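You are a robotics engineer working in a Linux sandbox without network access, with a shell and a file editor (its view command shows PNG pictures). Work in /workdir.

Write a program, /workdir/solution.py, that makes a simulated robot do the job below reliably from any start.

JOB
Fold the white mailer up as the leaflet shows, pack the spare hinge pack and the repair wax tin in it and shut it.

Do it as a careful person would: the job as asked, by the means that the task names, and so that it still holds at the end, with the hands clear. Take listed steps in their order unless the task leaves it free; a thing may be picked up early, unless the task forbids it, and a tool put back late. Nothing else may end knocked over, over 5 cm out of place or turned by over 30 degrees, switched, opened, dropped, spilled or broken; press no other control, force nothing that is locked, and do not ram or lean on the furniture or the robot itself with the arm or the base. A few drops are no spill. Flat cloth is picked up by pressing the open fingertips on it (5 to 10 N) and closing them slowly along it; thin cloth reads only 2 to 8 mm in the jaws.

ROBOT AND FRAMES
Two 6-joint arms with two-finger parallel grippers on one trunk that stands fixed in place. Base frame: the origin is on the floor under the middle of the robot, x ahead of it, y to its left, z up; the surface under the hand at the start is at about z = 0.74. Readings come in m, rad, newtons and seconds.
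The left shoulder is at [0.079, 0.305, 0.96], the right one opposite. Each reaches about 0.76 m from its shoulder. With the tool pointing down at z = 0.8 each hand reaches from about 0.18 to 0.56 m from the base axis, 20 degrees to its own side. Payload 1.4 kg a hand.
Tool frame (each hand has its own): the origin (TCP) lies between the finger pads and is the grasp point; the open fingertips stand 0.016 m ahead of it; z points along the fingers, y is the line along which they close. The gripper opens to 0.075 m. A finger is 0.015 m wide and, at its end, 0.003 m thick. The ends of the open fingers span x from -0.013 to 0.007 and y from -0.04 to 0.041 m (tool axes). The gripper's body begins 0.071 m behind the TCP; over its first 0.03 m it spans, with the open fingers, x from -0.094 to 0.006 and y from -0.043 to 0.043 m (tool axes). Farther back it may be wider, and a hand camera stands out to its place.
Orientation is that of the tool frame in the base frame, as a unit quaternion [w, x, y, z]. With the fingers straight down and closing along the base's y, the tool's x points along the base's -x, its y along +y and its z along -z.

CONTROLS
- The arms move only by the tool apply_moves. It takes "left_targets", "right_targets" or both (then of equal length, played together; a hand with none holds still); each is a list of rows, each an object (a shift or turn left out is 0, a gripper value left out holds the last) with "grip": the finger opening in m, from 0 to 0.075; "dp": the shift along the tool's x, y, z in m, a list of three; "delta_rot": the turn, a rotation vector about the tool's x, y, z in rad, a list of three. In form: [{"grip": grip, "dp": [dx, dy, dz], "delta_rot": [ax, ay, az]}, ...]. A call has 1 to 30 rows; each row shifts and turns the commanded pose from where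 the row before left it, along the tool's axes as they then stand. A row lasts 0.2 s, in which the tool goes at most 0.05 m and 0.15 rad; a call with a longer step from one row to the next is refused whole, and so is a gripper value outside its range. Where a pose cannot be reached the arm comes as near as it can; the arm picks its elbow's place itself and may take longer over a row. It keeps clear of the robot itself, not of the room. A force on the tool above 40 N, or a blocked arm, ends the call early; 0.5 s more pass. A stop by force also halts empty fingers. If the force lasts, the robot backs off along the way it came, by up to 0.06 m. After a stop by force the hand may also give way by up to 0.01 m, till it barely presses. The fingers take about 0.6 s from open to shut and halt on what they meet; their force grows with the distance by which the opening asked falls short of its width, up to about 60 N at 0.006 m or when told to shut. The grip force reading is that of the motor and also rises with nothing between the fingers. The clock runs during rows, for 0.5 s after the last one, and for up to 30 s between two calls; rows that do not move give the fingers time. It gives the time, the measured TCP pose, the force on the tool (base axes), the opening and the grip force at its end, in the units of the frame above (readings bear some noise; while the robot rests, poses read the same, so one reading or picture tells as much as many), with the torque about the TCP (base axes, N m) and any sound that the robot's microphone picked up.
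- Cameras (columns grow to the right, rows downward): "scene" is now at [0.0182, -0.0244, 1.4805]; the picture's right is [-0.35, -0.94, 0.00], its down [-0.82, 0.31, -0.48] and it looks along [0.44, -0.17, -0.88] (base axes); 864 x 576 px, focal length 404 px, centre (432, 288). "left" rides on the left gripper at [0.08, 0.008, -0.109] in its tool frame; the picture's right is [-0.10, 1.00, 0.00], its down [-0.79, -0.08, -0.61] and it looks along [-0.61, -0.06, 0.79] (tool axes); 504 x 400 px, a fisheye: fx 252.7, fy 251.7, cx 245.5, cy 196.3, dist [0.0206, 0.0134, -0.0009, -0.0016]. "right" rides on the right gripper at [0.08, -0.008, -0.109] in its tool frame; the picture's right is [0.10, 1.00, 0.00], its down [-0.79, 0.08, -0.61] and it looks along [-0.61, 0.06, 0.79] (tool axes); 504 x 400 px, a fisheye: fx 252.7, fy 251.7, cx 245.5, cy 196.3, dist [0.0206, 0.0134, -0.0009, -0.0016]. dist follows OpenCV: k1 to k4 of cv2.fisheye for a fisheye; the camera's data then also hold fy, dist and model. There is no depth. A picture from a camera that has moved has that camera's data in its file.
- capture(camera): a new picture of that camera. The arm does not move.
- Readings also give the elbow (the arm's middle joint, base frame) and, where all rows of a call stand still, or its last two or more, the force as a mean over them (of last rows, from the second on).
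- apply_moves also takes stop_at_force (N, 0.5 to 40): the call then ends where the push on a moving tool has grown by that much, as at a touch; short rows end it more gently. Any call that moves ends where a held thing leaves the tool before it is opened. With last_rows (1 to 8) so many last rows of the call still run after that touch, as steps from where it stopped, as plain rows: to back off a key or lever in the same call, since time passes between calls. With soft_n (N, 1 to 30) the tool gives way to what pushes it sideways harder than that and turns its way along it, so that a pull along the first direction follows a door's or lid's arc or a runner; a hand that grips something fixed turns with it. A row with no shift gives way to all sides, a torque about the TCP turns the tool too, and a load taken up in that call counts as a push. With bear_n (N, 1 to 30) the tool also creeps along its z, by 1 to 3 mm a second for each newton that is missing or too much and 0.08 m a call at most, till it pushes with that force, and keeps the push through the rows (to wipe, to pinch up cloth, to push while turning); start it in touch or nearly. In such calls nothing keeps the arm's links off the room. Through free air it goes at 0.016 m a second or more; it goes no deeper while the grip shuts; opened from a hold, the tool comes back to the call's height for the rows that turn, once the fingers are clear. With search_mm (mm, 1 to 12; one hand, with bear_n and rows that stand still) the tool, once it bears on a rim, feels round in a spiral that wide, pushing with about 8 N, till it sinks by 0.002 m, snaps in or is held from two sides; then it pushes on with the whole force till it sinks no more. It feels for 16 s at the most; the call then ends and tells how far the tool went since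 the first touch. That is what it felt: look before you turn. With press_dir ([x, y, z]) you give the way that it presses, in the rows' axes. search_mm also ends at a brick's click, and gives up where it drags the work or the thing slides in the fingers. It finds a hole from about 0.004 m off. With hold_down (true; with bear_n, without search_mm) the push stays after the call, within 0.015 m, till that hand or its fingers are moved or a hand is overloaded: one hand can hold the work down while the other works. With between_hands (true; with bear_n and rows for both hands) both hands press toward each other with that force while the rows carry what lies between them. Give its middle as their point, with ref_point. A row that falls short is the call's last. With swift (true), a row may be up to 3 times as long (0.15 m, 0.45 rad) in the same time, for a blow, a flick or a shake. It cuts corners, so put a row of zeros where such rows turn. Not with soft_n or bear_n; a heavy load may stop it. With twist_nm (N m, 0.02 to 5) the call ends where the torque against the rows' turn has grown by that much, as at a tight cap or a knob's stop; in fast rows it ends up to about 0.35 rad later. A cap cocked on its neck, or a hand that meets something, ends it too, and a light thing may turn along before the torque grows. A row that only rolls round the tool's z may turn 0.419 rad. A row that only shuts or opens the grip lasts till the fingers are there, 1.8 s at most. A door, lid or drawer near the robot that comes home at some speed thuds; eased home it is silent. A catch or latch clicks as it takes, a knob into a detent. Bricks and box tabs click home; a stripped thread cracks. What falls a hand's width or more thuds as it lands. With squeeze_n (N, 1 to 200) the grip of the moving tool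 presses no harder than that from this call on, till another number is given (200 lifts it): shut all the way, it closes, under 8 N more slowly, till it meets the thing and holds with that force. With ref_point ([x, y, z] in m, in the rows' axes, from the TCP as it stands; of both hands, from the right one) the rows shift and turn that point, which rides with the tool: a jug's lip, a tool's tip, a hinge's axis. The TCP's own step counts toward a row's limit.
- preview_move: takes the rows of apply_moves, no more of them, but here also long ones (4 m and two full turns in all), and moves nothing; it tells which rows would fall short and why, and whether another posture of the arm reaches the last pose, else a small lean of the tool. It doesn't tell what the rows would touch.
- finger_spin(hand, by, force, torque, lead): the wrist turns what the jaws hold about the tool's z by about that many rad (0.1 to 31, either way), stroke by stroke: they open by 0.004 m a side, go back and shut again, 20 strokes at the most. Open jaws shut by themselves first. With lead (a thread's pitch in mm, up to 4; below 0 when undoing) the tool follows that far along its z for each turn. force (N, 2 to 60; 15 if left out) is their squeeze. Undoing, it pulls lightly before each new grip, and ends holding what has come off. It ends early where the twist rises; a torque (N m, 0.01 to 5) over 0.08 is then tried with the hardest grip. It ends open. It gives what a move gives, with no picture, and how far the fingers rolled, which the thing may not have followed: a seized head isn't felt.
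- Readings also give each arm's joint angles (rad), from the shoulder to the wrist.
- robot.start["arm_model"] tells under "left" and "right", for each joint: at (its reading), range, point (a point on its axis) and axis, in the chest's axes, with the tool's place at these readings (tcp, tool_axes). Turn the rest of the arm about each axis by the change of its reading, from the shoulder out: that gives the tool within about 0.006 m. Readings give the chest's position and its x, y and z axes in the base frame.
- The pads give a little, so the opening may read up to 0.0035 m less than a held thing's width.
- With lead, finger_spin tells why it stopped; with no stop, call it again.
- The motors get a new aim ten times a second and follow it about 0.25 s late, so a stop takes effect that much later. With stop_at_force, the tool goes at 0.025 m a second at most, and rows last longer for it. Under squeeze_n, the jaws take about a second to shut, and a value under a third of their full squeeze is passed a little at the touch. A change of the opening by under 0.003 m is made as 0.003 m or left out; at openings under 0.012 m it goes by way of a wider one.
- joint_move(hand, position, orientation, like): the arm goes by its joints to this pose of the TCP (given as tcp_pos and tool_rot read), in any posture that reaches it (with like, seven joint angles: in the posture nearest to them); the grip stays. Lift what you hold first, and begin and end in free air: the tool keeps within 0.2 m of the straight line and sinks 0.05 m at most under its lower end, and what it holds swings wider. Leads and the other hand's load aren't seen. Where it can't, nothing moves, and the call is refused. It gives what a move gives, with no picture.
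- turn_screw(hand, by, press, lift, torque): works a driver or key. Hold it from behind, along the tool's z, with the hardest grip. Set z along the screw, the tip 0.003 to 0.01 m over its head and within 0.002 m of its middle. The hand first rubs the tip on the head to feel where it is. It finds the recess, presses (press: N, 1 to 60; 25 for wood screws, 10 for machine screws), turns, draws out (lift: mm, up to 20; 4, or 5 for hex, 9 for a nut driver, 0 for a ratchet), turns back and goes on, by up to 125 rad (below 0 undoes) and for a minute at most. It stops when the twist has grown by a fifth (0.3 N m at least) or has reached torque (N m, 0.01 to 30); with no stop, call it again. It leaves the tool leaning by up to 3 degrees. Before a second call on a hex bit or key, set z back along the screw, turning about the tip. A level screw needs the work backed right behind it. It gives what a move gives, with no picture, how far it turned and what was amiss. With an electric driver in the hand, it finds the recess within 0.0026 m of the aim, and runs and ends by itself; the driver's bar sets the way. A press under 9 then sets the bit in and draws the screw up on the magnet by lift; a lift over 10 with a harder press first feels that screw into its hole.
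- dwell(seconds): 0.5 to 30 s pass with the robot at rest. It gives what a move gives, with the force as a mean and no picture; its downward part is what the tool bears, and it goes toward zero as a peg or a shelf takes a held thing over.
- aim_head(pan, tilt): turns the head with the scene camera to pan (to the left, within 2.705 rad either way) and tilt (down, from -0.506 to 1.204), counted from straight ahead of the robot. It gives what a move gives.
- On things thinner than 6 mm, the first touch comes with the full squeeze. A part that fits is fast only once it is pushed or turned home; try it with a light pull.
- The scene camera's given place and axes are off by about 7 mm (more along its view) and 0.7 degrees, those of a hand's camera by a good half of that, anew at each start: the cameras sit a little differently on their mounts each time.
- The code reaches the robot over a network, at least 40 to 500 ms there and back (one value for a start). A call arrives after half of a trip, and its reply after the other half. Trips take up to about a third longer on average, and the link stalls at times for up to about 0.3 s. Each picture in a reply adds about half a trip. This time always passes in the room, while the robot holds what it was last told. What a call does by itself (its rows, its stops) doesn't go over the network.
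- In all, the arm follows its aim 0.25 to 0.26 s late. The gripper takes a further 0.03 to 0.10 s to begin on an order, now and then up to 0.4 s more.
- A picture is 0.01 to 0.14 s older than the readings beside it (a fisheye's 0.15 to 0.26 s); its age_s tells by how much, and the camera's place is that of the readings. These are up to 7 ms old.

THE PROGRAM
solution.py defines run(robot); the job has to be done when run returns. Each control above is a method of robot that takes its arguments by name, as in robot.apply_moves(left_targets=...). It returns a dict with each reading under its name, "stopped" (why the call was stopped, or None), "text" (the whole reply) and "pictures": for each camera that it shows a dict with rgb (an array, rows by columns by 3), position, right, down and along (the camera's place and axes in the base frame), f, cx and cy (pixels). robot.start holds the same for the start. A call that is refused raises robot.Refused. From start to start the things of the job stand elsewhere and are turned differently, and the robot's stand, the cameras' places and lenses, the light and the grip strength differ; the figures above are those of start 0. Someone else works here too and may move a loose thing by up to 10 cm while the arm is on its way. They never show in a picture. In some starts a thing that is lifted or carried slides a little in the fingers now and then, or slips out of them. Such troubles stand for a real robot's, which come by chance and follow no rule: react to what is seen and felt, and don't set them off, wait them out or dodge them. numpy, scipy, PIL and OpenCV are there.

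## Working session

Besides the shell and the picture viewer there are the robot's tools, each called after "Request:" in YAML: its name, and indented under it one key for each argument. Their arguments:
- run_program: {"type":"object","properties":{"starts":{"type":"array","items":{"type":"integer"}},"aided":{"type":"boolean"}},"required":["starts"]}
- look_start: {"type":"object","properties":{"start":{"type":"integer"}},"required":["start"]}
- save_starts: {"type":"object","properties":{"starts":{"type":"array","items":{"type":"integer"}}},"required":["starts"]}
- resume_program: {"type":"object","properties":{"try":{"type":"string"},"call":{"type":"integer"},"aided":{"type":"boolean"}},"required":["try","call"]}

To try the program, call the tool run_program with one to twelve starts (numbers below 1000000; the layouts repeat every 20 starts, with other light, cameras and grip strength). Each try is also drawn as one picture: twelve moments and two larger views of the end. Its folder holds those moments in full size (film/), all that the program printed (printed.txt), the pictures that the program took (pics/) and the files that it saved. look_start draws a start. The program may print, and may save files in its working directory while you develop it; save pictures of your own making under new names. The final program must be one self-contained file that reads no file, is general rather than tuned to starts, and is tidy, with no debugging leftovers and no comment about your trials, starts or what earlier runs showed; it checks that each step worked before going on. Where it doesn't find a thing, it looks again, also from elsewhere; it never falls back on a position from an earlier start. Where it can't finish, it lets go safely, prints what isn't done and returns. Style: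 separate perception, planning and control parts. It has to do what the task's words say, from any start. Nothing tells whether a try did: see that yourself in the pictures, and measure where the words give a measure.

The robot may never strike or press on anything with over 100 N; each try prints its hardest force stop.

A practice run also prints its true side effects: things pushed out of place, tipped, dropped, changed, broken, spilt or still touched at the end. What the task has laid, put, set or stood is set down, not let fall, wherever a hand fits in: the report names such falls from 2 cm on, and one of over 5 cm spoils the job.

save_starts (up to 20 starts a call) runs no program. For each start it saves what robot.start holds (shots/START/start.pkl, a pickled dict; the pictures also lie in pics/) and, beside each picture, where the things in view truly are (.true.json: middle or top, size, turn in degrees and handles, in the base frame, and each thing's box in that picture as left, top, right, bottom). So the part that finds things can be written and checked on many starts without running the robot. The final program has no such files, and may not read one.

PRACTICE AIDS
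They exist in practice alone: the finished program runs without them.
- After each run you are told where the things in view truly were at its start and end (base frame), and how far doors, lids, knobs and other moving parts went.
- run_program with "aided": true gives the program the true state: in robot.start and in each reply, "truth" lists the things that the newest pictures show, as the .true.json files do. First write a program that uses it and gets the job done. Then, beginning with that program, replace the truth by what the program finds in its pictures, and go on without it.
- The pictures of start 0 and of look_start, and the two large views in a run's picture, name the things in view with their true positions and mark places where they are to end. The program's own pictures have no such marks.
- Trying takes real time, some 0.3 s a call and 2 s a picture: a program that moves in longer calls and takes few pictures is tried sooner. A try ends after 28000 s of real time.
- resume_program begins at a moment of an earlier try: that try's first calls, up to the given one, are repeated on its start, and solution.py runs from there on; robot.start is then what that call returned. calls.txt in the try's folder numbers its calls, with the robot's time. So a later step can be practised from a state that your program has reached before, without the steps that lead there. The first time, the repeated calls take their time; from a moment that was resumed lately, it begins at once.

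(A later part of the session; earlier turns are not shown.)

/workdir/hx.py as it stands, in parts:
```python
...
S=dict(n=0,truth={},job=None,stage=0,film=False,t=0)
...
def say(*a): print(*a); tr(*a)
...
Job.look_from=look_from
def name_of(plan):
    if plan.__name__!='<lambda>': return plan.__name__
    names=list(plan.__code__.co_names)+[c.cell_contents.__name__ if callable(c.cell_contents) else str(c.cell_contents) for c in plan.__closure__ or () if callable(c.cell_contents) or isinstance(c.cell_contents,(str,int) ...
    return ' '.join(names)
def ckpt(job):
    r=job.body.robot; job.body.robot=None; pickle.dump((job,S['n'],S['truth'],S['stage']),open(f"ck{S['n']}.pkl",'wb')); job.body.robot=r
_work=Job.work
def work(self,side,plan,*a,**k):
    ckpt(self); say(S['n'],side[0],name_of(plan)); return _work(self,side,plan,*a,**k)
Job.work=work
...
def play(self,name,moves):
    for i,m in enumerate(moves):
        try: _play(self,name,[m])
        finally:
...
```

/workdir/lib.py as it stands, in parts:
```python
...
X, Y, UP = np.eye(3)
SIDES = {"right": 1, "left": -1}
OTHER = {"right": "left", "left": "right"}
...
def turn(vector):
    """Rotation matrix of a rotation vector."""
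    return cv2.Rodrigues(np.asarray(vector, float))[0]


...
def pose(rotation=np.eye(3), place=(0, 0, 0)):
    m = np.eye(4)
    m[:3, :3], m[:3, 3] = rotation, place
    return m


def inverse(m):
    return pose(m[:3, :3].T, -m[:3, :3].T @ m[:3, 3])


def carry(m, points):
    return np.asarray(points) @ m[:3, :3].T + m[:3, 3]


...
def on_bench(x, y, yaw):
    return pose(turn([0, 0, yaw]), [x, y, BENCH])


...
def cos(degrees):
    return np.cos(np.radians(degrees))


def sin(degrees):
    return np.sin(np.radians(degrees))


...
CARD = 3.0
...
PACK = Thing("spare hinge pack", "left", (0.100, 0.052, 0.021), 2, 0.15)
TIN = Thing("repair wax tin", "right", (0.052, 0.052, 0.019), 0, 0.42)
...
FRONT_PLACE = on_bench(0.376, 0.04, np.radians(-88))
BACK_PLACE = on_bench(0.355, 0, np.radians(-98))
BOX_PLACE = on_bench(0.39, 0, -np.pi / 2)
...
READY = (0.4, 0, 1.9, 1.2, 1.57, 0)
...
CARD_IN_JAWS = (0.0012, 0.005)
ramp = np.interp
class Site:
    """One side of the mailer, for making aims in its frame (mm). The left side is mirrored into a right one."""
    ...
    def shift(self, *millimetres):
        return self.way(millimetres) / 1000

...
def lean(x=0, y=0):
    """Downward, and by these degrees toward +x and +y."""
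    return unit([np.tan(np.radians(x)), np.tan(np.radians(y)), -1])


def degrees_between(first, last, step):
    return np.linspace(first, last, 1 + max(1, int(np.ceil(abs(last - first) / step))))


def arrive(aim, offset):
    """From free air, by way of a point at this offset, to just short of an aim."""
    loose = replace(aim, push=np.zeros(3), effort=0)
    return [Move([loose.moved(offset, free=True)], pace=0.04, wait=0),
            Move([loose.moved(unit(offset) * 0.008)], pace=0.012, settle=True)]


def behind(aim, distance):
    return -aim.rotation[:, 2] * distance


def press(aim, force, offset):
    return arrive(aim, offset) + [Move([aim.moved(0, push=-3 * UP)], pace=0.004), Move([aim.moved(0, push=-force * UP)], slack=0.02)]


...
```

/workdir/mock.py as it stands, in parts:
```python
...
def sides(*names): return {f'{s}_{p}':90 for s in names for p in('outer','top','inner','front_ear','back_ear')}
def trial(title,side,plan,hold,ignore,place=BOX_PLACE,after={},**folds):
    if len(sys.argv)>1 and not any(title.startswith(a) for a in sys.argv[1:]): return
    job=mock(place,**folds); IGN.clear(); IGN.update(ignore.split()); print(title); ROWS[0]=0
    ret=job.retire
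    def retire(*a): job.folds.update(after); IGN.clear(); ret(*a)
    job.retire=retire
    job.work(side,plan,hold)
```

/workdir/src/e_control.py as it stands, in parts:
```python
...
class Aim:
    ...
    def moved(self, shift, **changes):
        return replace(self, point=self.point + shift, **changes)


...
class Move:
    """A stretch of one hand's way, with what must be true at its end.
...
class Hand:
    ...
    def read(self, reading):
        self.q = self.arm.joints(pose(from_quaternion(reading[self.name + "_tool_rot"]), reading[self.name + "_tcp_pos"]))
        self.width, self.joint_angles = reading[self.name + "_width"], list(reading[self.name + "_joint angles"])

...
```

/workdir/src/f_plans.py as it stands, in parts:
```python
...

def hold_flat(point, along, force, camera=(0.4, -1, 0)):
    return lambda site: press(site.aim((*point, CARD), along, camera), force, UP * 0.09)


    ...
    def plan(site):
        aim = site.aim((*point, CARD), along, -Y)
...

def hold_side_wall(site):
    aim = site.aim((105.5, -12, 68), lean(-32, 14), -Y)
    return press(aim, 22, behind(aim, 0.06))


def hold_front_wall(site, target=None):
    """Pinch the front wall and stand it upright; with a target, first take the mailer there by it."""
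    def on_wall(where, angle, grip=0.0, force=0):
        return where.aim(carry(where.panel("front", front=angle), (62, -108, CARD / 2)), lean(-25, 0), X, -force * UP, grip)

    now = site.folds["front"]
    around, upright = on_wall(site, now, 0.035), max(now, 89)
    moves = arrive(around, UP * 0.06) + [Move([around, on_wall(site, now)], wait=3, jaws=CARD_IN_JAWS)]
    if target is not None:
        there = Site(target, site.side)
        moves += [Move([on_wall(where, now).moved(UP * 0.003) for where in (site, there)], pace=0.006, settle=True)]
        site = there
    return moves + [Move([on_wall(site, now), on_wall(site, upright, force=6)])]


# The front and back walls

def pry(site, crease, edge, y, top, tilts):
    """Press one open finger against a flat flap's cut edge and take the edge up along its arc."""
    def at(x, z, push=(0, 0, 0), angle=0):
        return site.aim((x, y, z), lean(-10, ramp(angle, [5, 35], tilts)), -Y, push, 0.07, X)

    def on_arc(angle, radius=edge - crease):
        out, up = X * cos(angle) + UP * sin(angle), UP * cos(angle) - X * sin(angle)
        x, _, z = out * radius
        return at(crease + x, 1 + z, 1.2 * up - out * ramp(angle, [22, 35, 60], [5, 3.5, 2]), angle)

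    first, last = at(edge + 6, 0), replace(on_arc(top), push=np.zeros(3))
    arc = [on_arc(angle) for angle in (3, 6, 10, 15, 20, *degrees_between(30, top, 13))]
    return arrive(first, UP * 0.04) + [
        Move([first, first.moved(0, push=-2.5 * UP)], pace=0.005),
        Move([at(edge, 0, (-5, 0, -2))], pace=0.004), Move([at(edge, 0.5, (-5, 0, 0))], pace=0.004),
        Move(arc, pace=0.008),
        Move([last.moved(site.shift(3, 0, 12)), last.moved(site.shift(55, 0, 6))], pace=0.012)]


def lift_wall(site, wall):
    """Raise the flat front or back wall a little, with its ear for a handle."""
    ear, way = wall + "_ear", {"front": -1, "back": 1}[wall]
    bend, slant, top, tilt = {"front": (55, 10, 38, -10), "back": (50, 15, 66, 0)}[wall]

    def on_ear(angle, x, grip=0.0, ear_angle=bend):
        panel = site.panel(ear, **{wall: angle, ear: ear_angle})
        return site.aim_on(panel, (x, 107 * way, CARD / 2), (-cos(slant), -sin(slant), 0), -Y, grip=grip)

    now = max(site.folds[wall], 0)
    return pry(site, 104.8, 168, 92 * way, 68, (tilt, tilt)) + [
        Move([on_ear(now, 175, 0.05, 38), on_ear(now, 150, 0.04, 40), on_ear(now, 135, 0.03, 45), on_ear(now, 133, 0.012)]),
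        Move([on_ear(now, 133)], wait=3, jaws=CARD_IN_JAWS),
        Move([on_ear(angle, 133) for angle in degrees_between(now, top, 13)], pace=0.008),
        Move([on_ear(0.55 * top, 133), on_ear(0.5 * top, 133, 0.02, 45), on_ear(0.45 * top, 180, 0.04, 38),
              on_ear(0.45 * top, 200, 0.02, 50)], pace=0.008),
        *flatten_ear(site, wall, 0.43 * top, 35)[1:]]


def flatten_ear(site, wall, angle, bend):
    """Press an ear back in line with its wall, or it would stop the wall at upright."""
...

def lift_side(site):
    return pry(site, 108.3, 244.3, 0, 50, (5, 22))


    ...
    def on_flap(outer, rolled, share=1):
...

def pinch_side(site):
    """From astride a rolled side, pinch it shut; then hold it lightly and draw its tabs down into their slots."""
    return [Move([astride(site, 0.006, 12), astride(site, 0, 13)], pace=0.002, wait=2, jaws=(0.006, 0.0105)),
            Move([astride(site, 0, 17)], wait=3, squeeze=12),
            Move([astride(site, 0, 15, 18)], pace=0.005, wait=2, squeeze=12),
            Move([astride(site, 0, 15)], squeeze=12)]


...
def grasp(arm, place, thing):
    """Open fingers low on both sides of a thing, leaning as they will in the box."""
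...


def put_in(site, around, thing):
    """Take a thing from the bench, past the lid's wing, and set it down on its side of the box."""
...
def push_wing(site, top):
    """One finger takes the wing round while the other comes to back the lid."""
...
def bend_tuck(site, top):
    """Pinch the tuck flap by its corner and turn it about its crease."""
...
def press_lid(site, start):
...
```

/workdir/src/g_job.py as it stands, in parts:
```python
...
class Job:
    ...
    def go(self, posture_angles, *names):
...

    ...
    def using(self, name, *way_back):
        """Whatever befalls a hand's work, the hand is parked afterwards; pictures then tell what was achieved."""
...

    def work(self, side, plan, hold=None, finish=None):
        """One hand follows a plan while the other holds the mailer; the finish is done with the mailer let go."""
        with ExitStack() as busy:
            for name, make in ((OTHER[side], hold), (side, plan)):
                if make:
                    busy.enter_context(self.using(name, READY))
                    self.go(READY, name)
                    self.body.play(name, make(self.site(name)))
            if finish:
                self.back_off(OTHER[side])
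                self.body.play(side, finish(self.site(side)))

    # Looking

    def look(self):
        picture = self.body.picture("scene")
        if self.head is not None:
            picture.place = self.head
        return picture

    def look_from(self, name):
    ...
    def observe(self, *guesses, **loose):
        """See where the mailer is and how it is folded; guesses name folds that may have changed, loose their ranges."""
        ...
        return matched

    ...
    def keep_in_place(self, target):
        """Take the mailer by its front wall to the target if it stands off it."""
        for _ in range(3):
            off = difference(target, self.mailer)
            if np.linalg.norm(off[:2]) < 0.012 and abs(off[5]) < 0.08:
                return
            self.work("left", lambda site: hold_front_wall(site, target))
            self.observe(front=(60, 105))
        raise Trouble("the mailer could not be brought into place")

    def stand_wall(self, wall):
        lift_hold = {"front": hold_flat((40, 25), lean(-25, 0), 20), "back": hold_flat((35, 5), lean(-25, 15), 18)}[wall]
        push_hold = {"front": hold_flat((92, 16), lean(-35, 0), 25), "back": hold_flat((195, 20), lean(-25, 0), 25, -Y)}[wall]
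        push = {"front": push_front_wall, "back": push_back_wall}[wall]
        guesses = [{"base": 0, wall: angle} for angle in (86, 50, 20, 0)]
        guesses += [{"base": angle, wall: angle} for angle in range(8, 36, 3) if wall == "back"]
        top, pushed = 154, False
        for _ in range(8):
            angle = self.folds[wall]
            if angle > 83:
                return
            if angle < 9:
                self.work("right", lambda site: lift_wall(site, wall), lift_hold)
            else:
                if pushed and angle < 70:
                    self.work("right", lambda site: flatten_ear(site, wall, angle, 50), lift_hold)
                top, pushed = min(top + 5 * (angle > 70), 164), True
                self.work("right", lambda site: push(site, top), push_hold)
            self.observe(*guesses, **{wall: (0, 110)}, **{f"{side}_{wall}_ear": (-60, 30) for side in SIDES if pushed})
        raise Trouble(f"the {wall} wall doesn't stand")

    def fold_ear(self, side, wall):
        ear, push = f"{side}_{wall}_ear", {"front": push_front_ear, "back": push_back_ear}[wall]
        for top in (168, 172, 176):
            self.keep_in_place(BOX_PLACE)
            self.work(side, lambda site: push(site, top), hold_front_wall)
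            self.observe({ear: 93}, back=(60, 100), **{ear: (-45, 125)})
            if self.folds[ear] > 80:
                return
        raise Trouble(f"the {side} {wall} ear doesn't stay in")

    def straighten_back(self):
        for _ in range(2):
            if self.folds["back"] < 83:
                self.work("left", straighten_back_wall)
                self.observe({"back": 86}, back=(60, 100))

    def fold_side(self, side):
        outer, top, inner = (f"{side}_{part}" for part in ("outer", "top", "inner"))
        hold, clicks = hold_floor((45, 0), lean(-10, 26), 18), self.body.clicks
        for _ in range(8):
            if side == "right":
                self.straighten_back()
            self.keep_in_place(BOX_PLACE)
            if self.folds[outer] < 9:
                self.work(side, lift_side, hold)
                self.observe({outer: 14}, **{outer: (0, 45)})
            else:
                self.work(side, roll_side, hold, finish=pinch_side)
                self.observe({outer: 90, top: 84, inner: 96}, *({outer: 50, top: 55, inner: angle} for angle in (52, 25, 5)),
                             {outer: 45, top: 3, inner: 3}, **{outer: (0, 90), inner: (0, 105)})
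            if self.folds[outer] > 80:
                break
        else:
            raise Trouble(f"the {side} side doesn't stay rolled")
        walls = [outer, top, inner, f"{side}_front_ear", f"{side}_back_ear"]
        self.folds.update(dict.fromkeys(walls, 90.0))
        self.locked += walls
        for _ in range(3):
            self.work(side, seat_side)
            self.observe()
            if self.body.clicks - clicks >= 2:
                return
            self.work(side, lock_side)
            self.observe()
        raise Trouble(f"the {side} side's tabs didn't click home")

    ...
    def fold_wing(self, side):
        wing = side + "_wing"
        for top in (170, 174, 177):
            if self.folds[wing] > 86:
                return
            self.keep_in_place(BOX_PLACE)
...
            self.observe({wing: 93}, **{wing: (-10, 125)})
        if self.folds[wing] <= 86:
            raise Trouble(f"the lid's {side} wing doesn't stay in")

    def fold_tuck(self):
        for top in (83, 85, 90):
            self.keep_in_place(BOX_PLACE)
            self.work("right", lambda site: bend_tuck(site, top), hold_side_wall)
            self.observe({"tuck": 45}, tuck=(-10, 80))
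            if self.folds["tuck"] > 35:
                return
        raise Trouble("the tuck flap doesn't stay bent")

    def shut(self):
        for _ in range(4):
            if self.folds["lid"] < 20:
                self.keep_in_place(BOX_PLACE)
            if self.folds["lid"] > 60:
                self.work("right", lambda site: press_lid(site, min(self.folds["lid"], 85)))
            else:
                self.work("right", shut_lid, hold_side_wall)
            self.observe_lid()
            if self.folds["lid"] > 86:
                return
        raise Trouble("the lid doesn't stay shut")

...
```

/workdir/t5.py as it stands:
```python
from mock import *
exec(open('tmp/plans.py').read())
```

```bash
cd /workdir && cat > ed.py <<'E'
"""small editing helpers: with ed('src/x.py') as rep: rep(old,new) or rep(start,end,new)"""
from contextlib import contextmanager
@contextmanager
def ed(p):
    box=[open(p).read()]
    def rep(a,b,c=None):
        s=box[0]; assert a in s,a
        if c is None: box[0]=s.replace(a,b)
        else:
            i=s.index(a); j=len(s) if b is None else s.index(b,i); box[0]=s[:i]+c+s[j:]
    yield rep
    open(p,'w').write(box[0])
E
python - <<'E'
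from ed import ed
with ed('src/f_plans.py') as rep:
    rep("def hold_flat(","def hold_side_wall",'''LIFT_HOLD = {"front": ((40, 25), (-25, 0), 20), "back": ((35, 5), (-25, 15), 18)}
PUSH_HOLD = {"front": ((92, 16), (-35, 0), 25), "back": ((195, 20), (-25, 0), 25, -Y)}
ROLL_HOLD = ((45, 0), (-10, 26), 18)
WING_HOLD = ((0, -15), (-14, 24), 20)


def hold_flat(site, point, tilts, force, camera=(0.4, -1, 0)):
    return press(site.aim((*point, CARD), lean(*tilts), camera), force, UP * 0.09)


def hold_floor(site, point, tilts, force):
    """A fingertip on the floor of the box, between its walls."""
    aim = site.aim((*point, CARD), lean(*tilts), -Y)
    return press(aim, force, behind(aim, 0.1))


def leave_floor(site):
    aim = site.aim((*ROLL_HOLD[0], CARD), lean(*ROLL_HOLD[1]), -Y)
    return [Move([aim, aim.moved(behind(aim, 0.1))], pace=0.015, wait=0)]


''')
    rep("def hold_front_wall(","# The front and back walls",'''def on_front_wall(site, angle, grip=0.0, force=0):
    return site.aim(carry(site.panel("front", front=angle), (62, -108, CARD / 2)), lean(-25, 0), X, -force * UP, grip)


def hold_front_wall(site, target=None):
    """Pinch the front wall and stand it upright; with a target, first take the mailer there by it."""
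    now = site.folds["front"]
    around = on_front_wall(site, now, 0.035)
    moves = arrive(around, UP * 0.06) + [Move([around, on_front_wall(site, now)], wait=3, jaws=CARD_IN_JAWS)]
    if target is not None:
        there = Site(target, site.side)
        moves += [Move([on_front_wall(where, now).moved(UP * 0.003) for where in (site, there)], pace=0.006, settle=True)]
        site = there
    return moves + [Move([on_front_wall(site, now), on_front_wall(site, max(now, 89), force=6)])]


def tip_box(site, angle):
    """With the front wall in the jaws, tip the box about this side's crease, so that the other side rises."""
    crease = pose(place=site.mirror * (0.1083, 0, 0))
    tipped = Site(site.mailer @ crease @ pose(turn(Y * np.radians(angle) * site.mirror[0])) @ inverse(crease), site.side)
    return [Move([on_front_wall(tipped, max(site.folds["front"], 89), force=2)], pace=0.005)]


''')
    rep("def lift_side(site):","def pinch_side",'''def on_flap(site, outer, rolled=0, share=1):
    """The inner finger behind a side flap's inner wall; as that rolls over, the outer finger backs the outer wall."""
    top, slope = min(0.9 * rolled, 95), outer + rolled
    panel = site.panel("inner", outer=outer, top=top, inner=rolled - top)
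    point = carry(panel, (ramp(slope, [20, 60, 200, 240], [232, 226, 226, 236]), -5, ramp(rolled, [0, 70], [-6, 0])))
    grip = ramp(slope, [45, 80], [0, 70])
    if rolled >= 90:
        grip = min(grip, ramp(rolled, [90, 108, 125, 180], [124, 116, 112, 111]) - point[0])
    push = (panel[:3, 2] * (ramp(rolled, [0, 80, 110, 150], [3, 3.5, 3, 0]) if rolled else 1.5)
            - X * ramp(rolled, [40, 80, 110, 130], [0, 1.5, 1.5, 0]))
    along = lean(ramp(slope, [20, 90, 150], [-40, -8, 0]), ramp(slope, [20, 60], [12, 28]))
    return site.aim(point, along, -Y, push * share, grip / 1000, -X)


def raise_flap(site, start, end, rolled=0):
    first = on_flap(site, start, rolled, 0)
    outside = first.moved(site.shift(40, 0, 0))
    return arrive(outside, UP * 0.06) + [
        Move([outside, first], pace=0.015),
        Move([on_flap(site, outer, rolled) for outer in degrees_between(start, end, 13)[1:]])]


def lift_side(site):
    """Bend the flat side flap of the tipped box, so that it stays clear of the bench."""
    last = on_flap(site, 30, share=0)
    return raise_flap(site, 11, 58) + [Move([on_flap(site, 42, share=0), last, last.moved(site.shift(45, 0, 0))], pace=0.015)]


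def regain_side(site):
    """After a side has sprung back from its roll, the outer finger stands it up and the inner one comes down on it."""
    def on_outer(angle, tilts, force, grip=0.072):
        point = carry(site.panel("outer", outer=angle), (165, -5, 0))
        return site.aim(point, lean(*tilts), -Y, -force * X, grip, X)

    now = site.folds["outer"]
    first = on_outer(now - 12, (-42, 18), 0).moved(UP * 0.008)
    return arrive(first, site.shift(20, 0, 50)) + [
        Move([first, *(on_outer(angle, (ramp(angle, [50, 90], [-42, -30]), 22), 3) for angle in degrees_between(now, 90, 13))], pace=0.008),
        Move([on_outer(90, (-15, 26), 3, 0.062), on_outer(90, (0, 28), 2, 0.055)], pace=0.006, slack=0.02)]


def astride(site, grip, z, force=0):
    """The fingers on both sides of a rolled side, the outer one flat against it."""
    return site.aim((110 - max(grip, 0.009) * 500, -5, z), lean(0, 28), -Y, -force * UP, grip)


def roll_side(site):
    """Stand the raised side flap up and roll its inner wall over the ears, ending astride the wall."""
    bent = site.folds["top"] + site.folds["inner"]
    bent = bent if bent > 25 else 0
    moves = regain_side(site) if bent > 75 else raise_flap(site, min(site.folds["outer"] - 1, 70), 90, bent)
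    for stretch in ((15, 30, 45, 60, 75, 90), (105, 120), (135, 150)):
        if bent <= 75 or stretch[-1] > 120:
            moves += [Move([on_flap(site, 90, rolled) for rolled in stretch if rolled > bent], pace=0.008, slack=0.027)]
    return moves + [Move([astride(site, 0.032, 12)], pace=0.004)]


''')
    rep("Move([astride(site, 0, 15)], squeeze=12)]","Move([astride(site, 0, 15, 4)], squeeze=12), Move([astride(site, 0.03, 15).moved(site.shift(10, 0, 0))], pace=0.02, wait=3)]")
    rep("bent = bent if bent > 25 else 0","bent = min(bent, 120) if bent > 25 else 0")
    rep('''def pry(site, crease, edge, y, top, tilts):
    """Press one open finger against a flat flap's cut edge and take the edge up along its arc."""
    def at(x, z, push=(0, 0, 0), angle=0):
        return site.aim((x, y, z), lean(-10, ramp(angle, [5, 35], tilts)), -Y, push, 0.07, X)

    def on_arc(angle, radius=edge - crease):
        out, up = X * cos(angle) + UP * sin(angle), UP * cos(angle) - X * sin(angle)
        x, _, z = out * radius
        return at(crease + x, 1 + z, 1.2 * up - out * ramp(angle, [22, 35, 60], [5, 3.5, 2]), angle)
''','''def pry_ear(site, y, tilt):
    """Press one open finger against a flat ear's cut edge and take the edge up along its arc."""
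    crease, edge, top = 104.8, 168, 68

    def at(x, z, push=(0, 0, 0)):
        return site.aim((x, y, z), lean(-10, tilt), -Y, push, 0.07, X)

    def on_arc(angle):
        out, up = X * cos(angle) + UP * sin(angle), UP * cos(angle) - X * sin(angle)
        x, _, z = out * (edge - crease)
        return at(crease + x, 1 + z, 1.2 * up - out * ramp(angle, [22, 35, 60], [5, 3.5, 2]))
''')
    rep("pry(site, 104.8, 168, 92 * way, 68, (tilt, tilt))","pry_ear(site, 92 * way, tilt)")
with ed('src/g_job.py') as rep:
    rep("    def work(self, side, plan","    # Looking",'''    def work(self, *steps):
        """Follow steps, each a hand's name, its plan and what the plan needs; then park the hands, the last one first."""
        with ExitStack() as parking:
            busy = set()
            for name, plan, *needs in steps:
                if name not in busy:
                    busy.add(name)
                    parking.enter_context(self.using(name, READY))
                    self.go(READY, name)
                self.body.play(name, plan(self.site(name), *needs))

''')
    rep('self.work("left", lambda site: hold_front_wall(site, target))','self.work(("left", hold_front_wall, target))')
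    rep('        lift_hold = {"front"','        push = {"front"','        lift_hold, push_hold = (("left", hold_flat, *table[wall]) for table in (LIFT_HOLD, PUSH_HOLD))\n')
    rep('self.work("right", lambda site: lift_wall(site, wall), lift_hold)','self.work(lift_hold, ("right", lift_wall, wall))')
    rep('self.work("right", lambda site: flatten_ear(site, wall, angle, 50), lift_hold)','self.work(lift_hold, ("right", flatten_ear, wall, angle, 50))')
    rep('self.work("right", lambda site: push(site, top), push_hold)','self.work(push_hold, ("right", push, top))')
    rep('self.work(side, lambda site: push(site, top), hold_front_wall)','self.work((OTHER[side], hold_front_wall), (side, push, top))')
    rep('self.work("left", straighten_back_wall)','self.work(("left", straighten_back_wall))')
    rep('hold, clicks = hold_floor((45, 0), lean(-10, 26), 18), self.body.clicks','other, clicks = OTHER[side], self.body.clicks')
    rep('''self.work(side, lift_side, hold)
                self.observe({outer: 14}, **{outer: (0, 45)})''','''self.work((other, hold_front_wall), (other, tip_box, 7), (side, lift_side), (other, tip_box, 0))
                self.observe({outer: 20}, **{outer: (0, 45)})''')
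    rep('self.work(side, roll_side, hold, finish=pinch_side)','self.work((other, hold_floor, *ROLL_HOLD), (side, roll_side), (other, leave_floor), (side, pinch_side))')
    rep('self.work(side, seat_side)','self.work((side, seat_side))'); rep('self.work(side, lock_side)','self.work((side, lock_side))')
    rep('self.work(side, lambda site: push_wing(site, top), hold_floor((0, -15), lean(-14, 24), 20))','self.work((OTHER[side], hold_floor, *WING_HOLD), (side, push_wing, top))')
    rep('self.work("right", lambda site: bend_tuck(site, top), hold_side_wall)','self.work(("left", hold_side_wall), ("right", bend_tuck, top))')
    rep('self.work("right", lambda site: press_lid(site, min(self.folds["lid"], 85)))','self.work(("right", press_lid, min(self.folds["lid"], 85)))')
    rep('self.work("right", shut_lid, hold_side_wall)','self.work(("left", hold_side_wall), ("right", shut_lid))')
with ed('hx.py') as rep:
    rep("def name_of(plan):","def ckpt","")
    rep('''def work(self,side,plan,*a,**k):
    ckpt(self); say(S['n'],side[0],name_of(plan)); return _work(self,side,plan,*a,**k)''','''def work(self,*steps):
    main=[s for s in steps if not s[1].__name__.startswith(('hold','tip_box'))] or steps
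    ckpt(self); say(S['n'],main[0][0][0],main[0][1].__name__,*[a for a in main[0][2:] if isinstance(a,(str,int))]); return _work(self,*steps)''')
for f in('mock.py','mc.py'):
    with ed(f) as rep:
        rep("def trial(title,side,plan,hold,ignore,","def trial(title,steps,ignore,"); rep("job.work(side,plan,hold)","job.work(*steps)")
open('tmp/plans.py','w').write('''A=FRONT_PLACE; B=BACK_PLACE; L,R_='left','right'
trial('lift front',[(L,hold_flat,*LIFT_HOLD['front']),(R_,lift_wall,'front')],'rfe F',A,after=dict(front=20))
trial('push front',[(L,hold_flat,*PUSH_HOLD['front']),(R_,push_front_wall,155)],'F',A,front=20,after=dict(front=88))
W_=dict(front=88,right_front_ear=-22,left_front_ear=-25)
trial('shift1',[(L,hold_front_wall,B)],'F',A,**W_)
trial('lift back',[(L,hold_flat,*LIFT_HOLD['back']),(R_,lift_wall,'back')],'rbe B',B,after=dict(back=23),**W_)
trial('push back',[(L,hold_flat,*PUSH_HOLD['back']),(R_,push_back_wall,155)],'L B rw',B,back=23,after=dict(back=84),**W_)
W_['back']=82
trial('shift2',[(L,hold_front_wall,BOX_PLACE)],'F',B,**W_)
trial('back ear',[(L,hold_front_wall),(R_,push_back_ear,170)],'rbe F',after=dict(right_back_ear=93,back=72),**W_)
W_['right_back_ear']=93; W_['back']=72
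trial('front ear',[(L,hold_front_wall),(R_,push_front_ear,170)],'rfe F',after=dict(right_front_ear=93),**W_)
W_.update({f'{s}_{w}_ear':93 for s in SIDES for w in('front','back')})
H=(L,hold_floor,*ROLL_HOLD); ROLL=[H,(R_,roll_side),(L,leave_floor),(R_,pinch_side)]
trial('straighten',[(R_,straighten_back_wall)],'rbe',after=dict(back=85),**W_)
W_['back']=85
trial('lift side',[(L,hold_front_wall),(L,tip_box,7),(R_,lift_side),(L,tip_box,0)],'ri F',after=dict(right_outer=13),**W_)
trial('roll side',ROLL,'ri ro rt rfe rbe',right_outer=13,after=sides('right'),**W_)
trial('reroll',ROLL,'ri ro rt rfe rbe',right_outer=50,right_top=56,right_inner=50,after=sides('right'),**W_)
trial('reroll2',ROLL,'ri ro rt rfe rbe',right_outer=46,right_top=45,right_inner=5,after=sides('right'),**W_)
W_.update(sides('right','left'),back=88)
trial('seat',[(R_,seat_side)],'rt',**W_)
trial('lock',[(R_,lock_side)],'rt ri ro',**W_)
for th,yaw in ((PACK,0),(PACK,1),(PACK,-1.2),(TIN,0)):
  trial('pack',[(th.hand,lambda s:put_in(s,grasp(J[0].hands[th.hand].arm,on_bench(.41,-.43*SIDES[th.hand],yaw),th),th))],'',**W_)
trial('aside',[(R_,put_aside)],'',**W_)
trial('wing',[(R_,hold_floor,*WING_HOLD),(L,push_wing,170)],'lw',after=dict(left_wing=93),**W_)
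W_.update(left_wing=93,right_wing=93)
trial('tuck',[(L,hold_side_wall),(R_,bend_tuck,85)],'T',after=dict(tuck=45),**W_)
trial('shut',[(L,hold_side_wall),(R_,shut_lid)],'T L lw rw',tuck=45,after=dict(lid=91,tuck=98),**W_)
trial('reshut',[(L,hold_side_wall),(R_,shut_lid)],'T L lw rw',tuck=58,lid=48,after=dict(lid=91,tuck=98),**W_)
trial('view',[(R_,side_view)],'',tuck=98,lid=90,**W_)
''')
E
sh build.sh; python t6.py; python t5.py "lift side" reroll "roll side"
```

```text
lift front   rlean=12(m9) rplate=14(m7)
push front   rplate=19(m1)
shift1       
lift back    
push back    
shift2       
back ear     rlean=1(m0)
front ear    
straighten   rplate=18(out)
lift side    
roll side    lplate=21(m0)
reroll       lplate=21(m0)
reroll2      lplate=21(m0)
seat         
lock         
pack         
pack         
pack         
pack         
aside        
wing         rplate=17(m0) llean=7(m0)
tuck         lplate=24(m3) rlean=12(m0)
shut         lplate=24(m3) rlean=13(m0)
reshut       lplate=24(m3)
view         
lift side
    back_off | l:F=-6(f26@0/7)
roll side
    back_off | r:ro=7(f38@0/7) r:rt=8(f38@1/7) r:ri=8(f38@0/7)
reroll
    back_off | r:ro=7(f38@0/7) r:rt=8(f38@1/7) r:ri=8(f38@0/7)
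reroll2
    back_off | r:ro=7(f38@0/7) r:rt=8(f38@1/7) r:ri=8(f38@0/7)
```

```bash
cd /workdir && ls && wc -l src/*.py && cat build.sh && cat full.py && cat hx.py
```

```text
__pycache__
body.py
build.sh
ctl.py
dev.py
dry.py
ed.py
fit.py
full.py
hx.py
last.sh
lib.py
mc.py
mock.py
mont.py
old
p.sh
pics
plot.py
po.py
q.sh
runs
scan.py
shots
solution.py
src
start0
t5.py
t6.py
tmp
  111 src/a_geometry.py
   79 src/b_arm.py
  121 src/c_mailer.py
  195 src/d_perception.py
  120 src/d_watch.py
  258 src/e_control.py
  133 src/f_planning.py
  373 src/f_plans.py
  375 src/g_job.py
 1765 total
cat /workdir/src/[a-z]_*.py > /workdir/lib.py
import sys; sys.path.insert(0,'/workdir')
from hx import *
@guard
def run(robot):
    stages(new(robot))
"""dev harness: truth, logs, checkpoints"""
import pickle, sys, traceback, time, os
import lib
from lib import *
np.set_printoptions(precision=3,suppress=True,linewidth=220)
S=dict(n=0,truth={},job=None,stage=0,film=False,t=0)
TRUE={'front':'front wall','back':'back wall','lid':'lid','tuck':'tuck flap'}
for s in SIDES: TRUE.update({f'{s}_{a}':f'{s} {b}' for a,b in (('front_ear','front ear'),('back_ear','back ear'),('outer','outer wall'),('top','wall top'),('inner','inner wall'),('wing','lid wing'))})
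ABB={n:(''.join(w[0] for w in n.split('_')) if '_' in n else n[0].upper()) for n in PANELS}; ABB['base']='O'
def tr(*a):
    with open('trace.txt','a') as f: print(*a,file=f)
def say(*a): print(*a); tr(*a)
_call=Body.call
def call(self,control,**kw):
    try: r=_call(self,control,**kw)
    finally: S['n']+=1
    if control=='capture':
        S['truth'].update({t['name'].replace('white mailer ',''):dict(t,n=S['n']) for t in r.get('truth',[])}); S['shot']=r['pictures'][kw['camera']]
    if 'left_tcp_pos' in r:
        S['last']=r; S['t']=r.get('time_s',0)
        for l in r['text'].split('\n'):
            if l.strip() and not l.startswith(('time_s','left_','right_','chest','head pan','left joints allow','right joints allow','stops so far')): say('  !',S['n'],l[:200])
    return r
Body.call=call
def save(name,**more):
    j=S['job']; pickle.dump(dict(S['shot'],truth=dict(S['truth']),n=S['n'],head=j.head,mailer=j.mailer,folds=dict(j.folds),**more),open(name+'.pkl','wb'))
def fresh(): return {k:S['truth'][v]['now'] for k,v in TRUE.items() if v in S['truth'] and S['truth'][v]['n']>=S['n']-1}
def where():
    m=S['truth'].get('white mailer')
    return f"@{m['centre'][0]*1000:.0f},{m['centre'][1]*1000:.0f},{m['centre'][2]*1000:.0f},{m['yaw']:.0f}"+(f" tilt{m['tilt']}" if m.get('tilt') else '') if m else ''
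_observe=Job.observe
def observe(self,*guesses,**changed):
    before=dict(self.folds); place=self.mailer; t=time.process_time(); r=_observe(self,*guesses,**changed); T=fresh()
    save('o%04d'%S['n'],before=before,place=place,changed=changed,guesses=guesses,locked=list(self.locked),blind=np.packbits(self.blind))
    show=[k for k,a in self.folds.items() if k in changed or abs(a-T.get(k,a))>4 or abs(a-before[k])>3]
    m=S['truth'].get('white mailer'); p=self.mailer
    say(f"   see {p[0,3]*1000:.0f},{p[1,3]*1000:.0f},{np.degrees(yaw_of(p)):.0f}"+(f"({(p[0,3]-m['centre'][0])*1000:.0f},{(p[1,3]-m['centre'][1])*1000:.0f},{np.degrees(yaw_of(p))-m['yaw']:.0f})" if m else ''),f'm{r*100:.0f}',
        ' '.join(f"{ABB[k]}{self.folds[k]:.0f}"+(f"({T[k]:.0f})" if k in T and abs(T[k]-self.folds[k])>1.5 else '' if k in T else '?') for k in show))
    return r
Job.observe=observe
_lid=Job.observe_lid
def observe_lid(self):
    _lid(self); save('s%04d'%S['n'],place=self.mailer,cam=S.get('cam')); say(f"   side L{self.folds['lid']:.0f} T{self.folds['tuck']:.0f}",{k:round(v) for k,v in ((k,S['truth'].get(TRUE[k],{}).get('now',-1)) for k in ('lid','tuck'))})
Job.observe_lid=observe_lid
_from=Job.look_from
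def look_from(self,name):
    p=_from(self,name); S['cam']=p.place; return p
Job.look_from=look_from
def ckpt(job):
    r=job.body.robot; job.body.robot=None; pickle.dump((job,S['n'],S['truth'],S['stage']),open(f"ck{S['n']}.pkl",'wb')); job.body.robot=r
_work=Job.work
def work(self,*steps):
    main=[s for s in steps if not s[1].__name__.startswith(('hold','tip_box'))] or steps
    ckpt(self); say(S['n'],main[0][0][0],main[0][1].__name__,*[a for a in main[0][2:] if isinstance(a,(str,int))]); return _work(self,*steps)
Job.work=work
_pack=Job.pack
def pack(self,thing):
    ckpt(self); say(S['n'],'pack',thing.hand)
    try: _pack(self,thing)
    finally:
        t=S['truth'].get(thing.name)
        if t: say('   at',np.round(Site(self.mailer).local(np.array(t['centre']))),t['yaw'],t.get('tilt'))
Job.pack=pack
def state(job,h):
    hand=job.hands[h]; R=job.mailer[:3,:3].T; i=lambda v:','.join(str(int(round(x))) for x in v); site=Site(job.mailer,h)
    J=hand.arm.levers(hand.goal,hand.at); load=np.linalg.solve(J.T@(J/STIFFNESS[:,None]),J.T@hand.load)
    return f"{h[0]}[{i(site.local(hand.tip()))}] m[{i(R@hand.miss()*1000*site.mirror)}] P[{i(R@(hand.push+load)*site.mirror)}] F[{i(R@S['last'][h+'_wrist_force']*site.mirror)}] w{hand.width*1000:.1f}"
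def snap(job):
    if not S['film']: return ''
    job.body.picture('scene'); save('f%04d'%S['n']); return ' '.join(f'{ABB[k]}{a:.0f}' for k,a in fresh().items() if abs(a-job.folds[k])>2.5)+' '+where()
_play=Body.play
def play(self,name,moves):
    for i,m in enumerate(moves):
        try: _play(self,name,[m])
        finally:
            if S['job'].mailer is not None and not m.aims[0].effort: tr('     ',S['n'],f'm{i}',state(S['job'],name),snap(S['job']) if S['job'].blind is not None else '')
Body.play=play
_labour=Body.labour
def labour(self,name,aim):
    _labour(self,name,aim); tr('       ',S['n'],state(S['job'],name),snap(S['job']))
Body.labour=labour
def load(robot,run,n):
    job,S['n'],S['truth'],S['stage']=pickle.load(open(f'/workdir/runs/{run}/ck{n}.pkl','rb')); job.body.robot=robot; S['job']=job; return job
def new(robot):
    S['job']=Job(robot); return S['job']
def stages(job,first=None,last=99):
    first=S['stage'] if first is None else first
    for i,(name,stage) in enumerate(job.stages()):
        if first<=i<=last: S['stage']=i; stage()
    say('END',S['n'],f"t{S['t']:.0f}",' '.join(f'{ABB[k]}{a:.0f}' for k,a in fresh().items()),where())
def guard(f):
    def run(robot):
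        try: f(robot)
        except Trouble as e: say('TROUBLE',S['n'],e)
        except Exception: print(traceback.format_exc(chain=False)[-700:])
        print(' '*3000)
    return run
```

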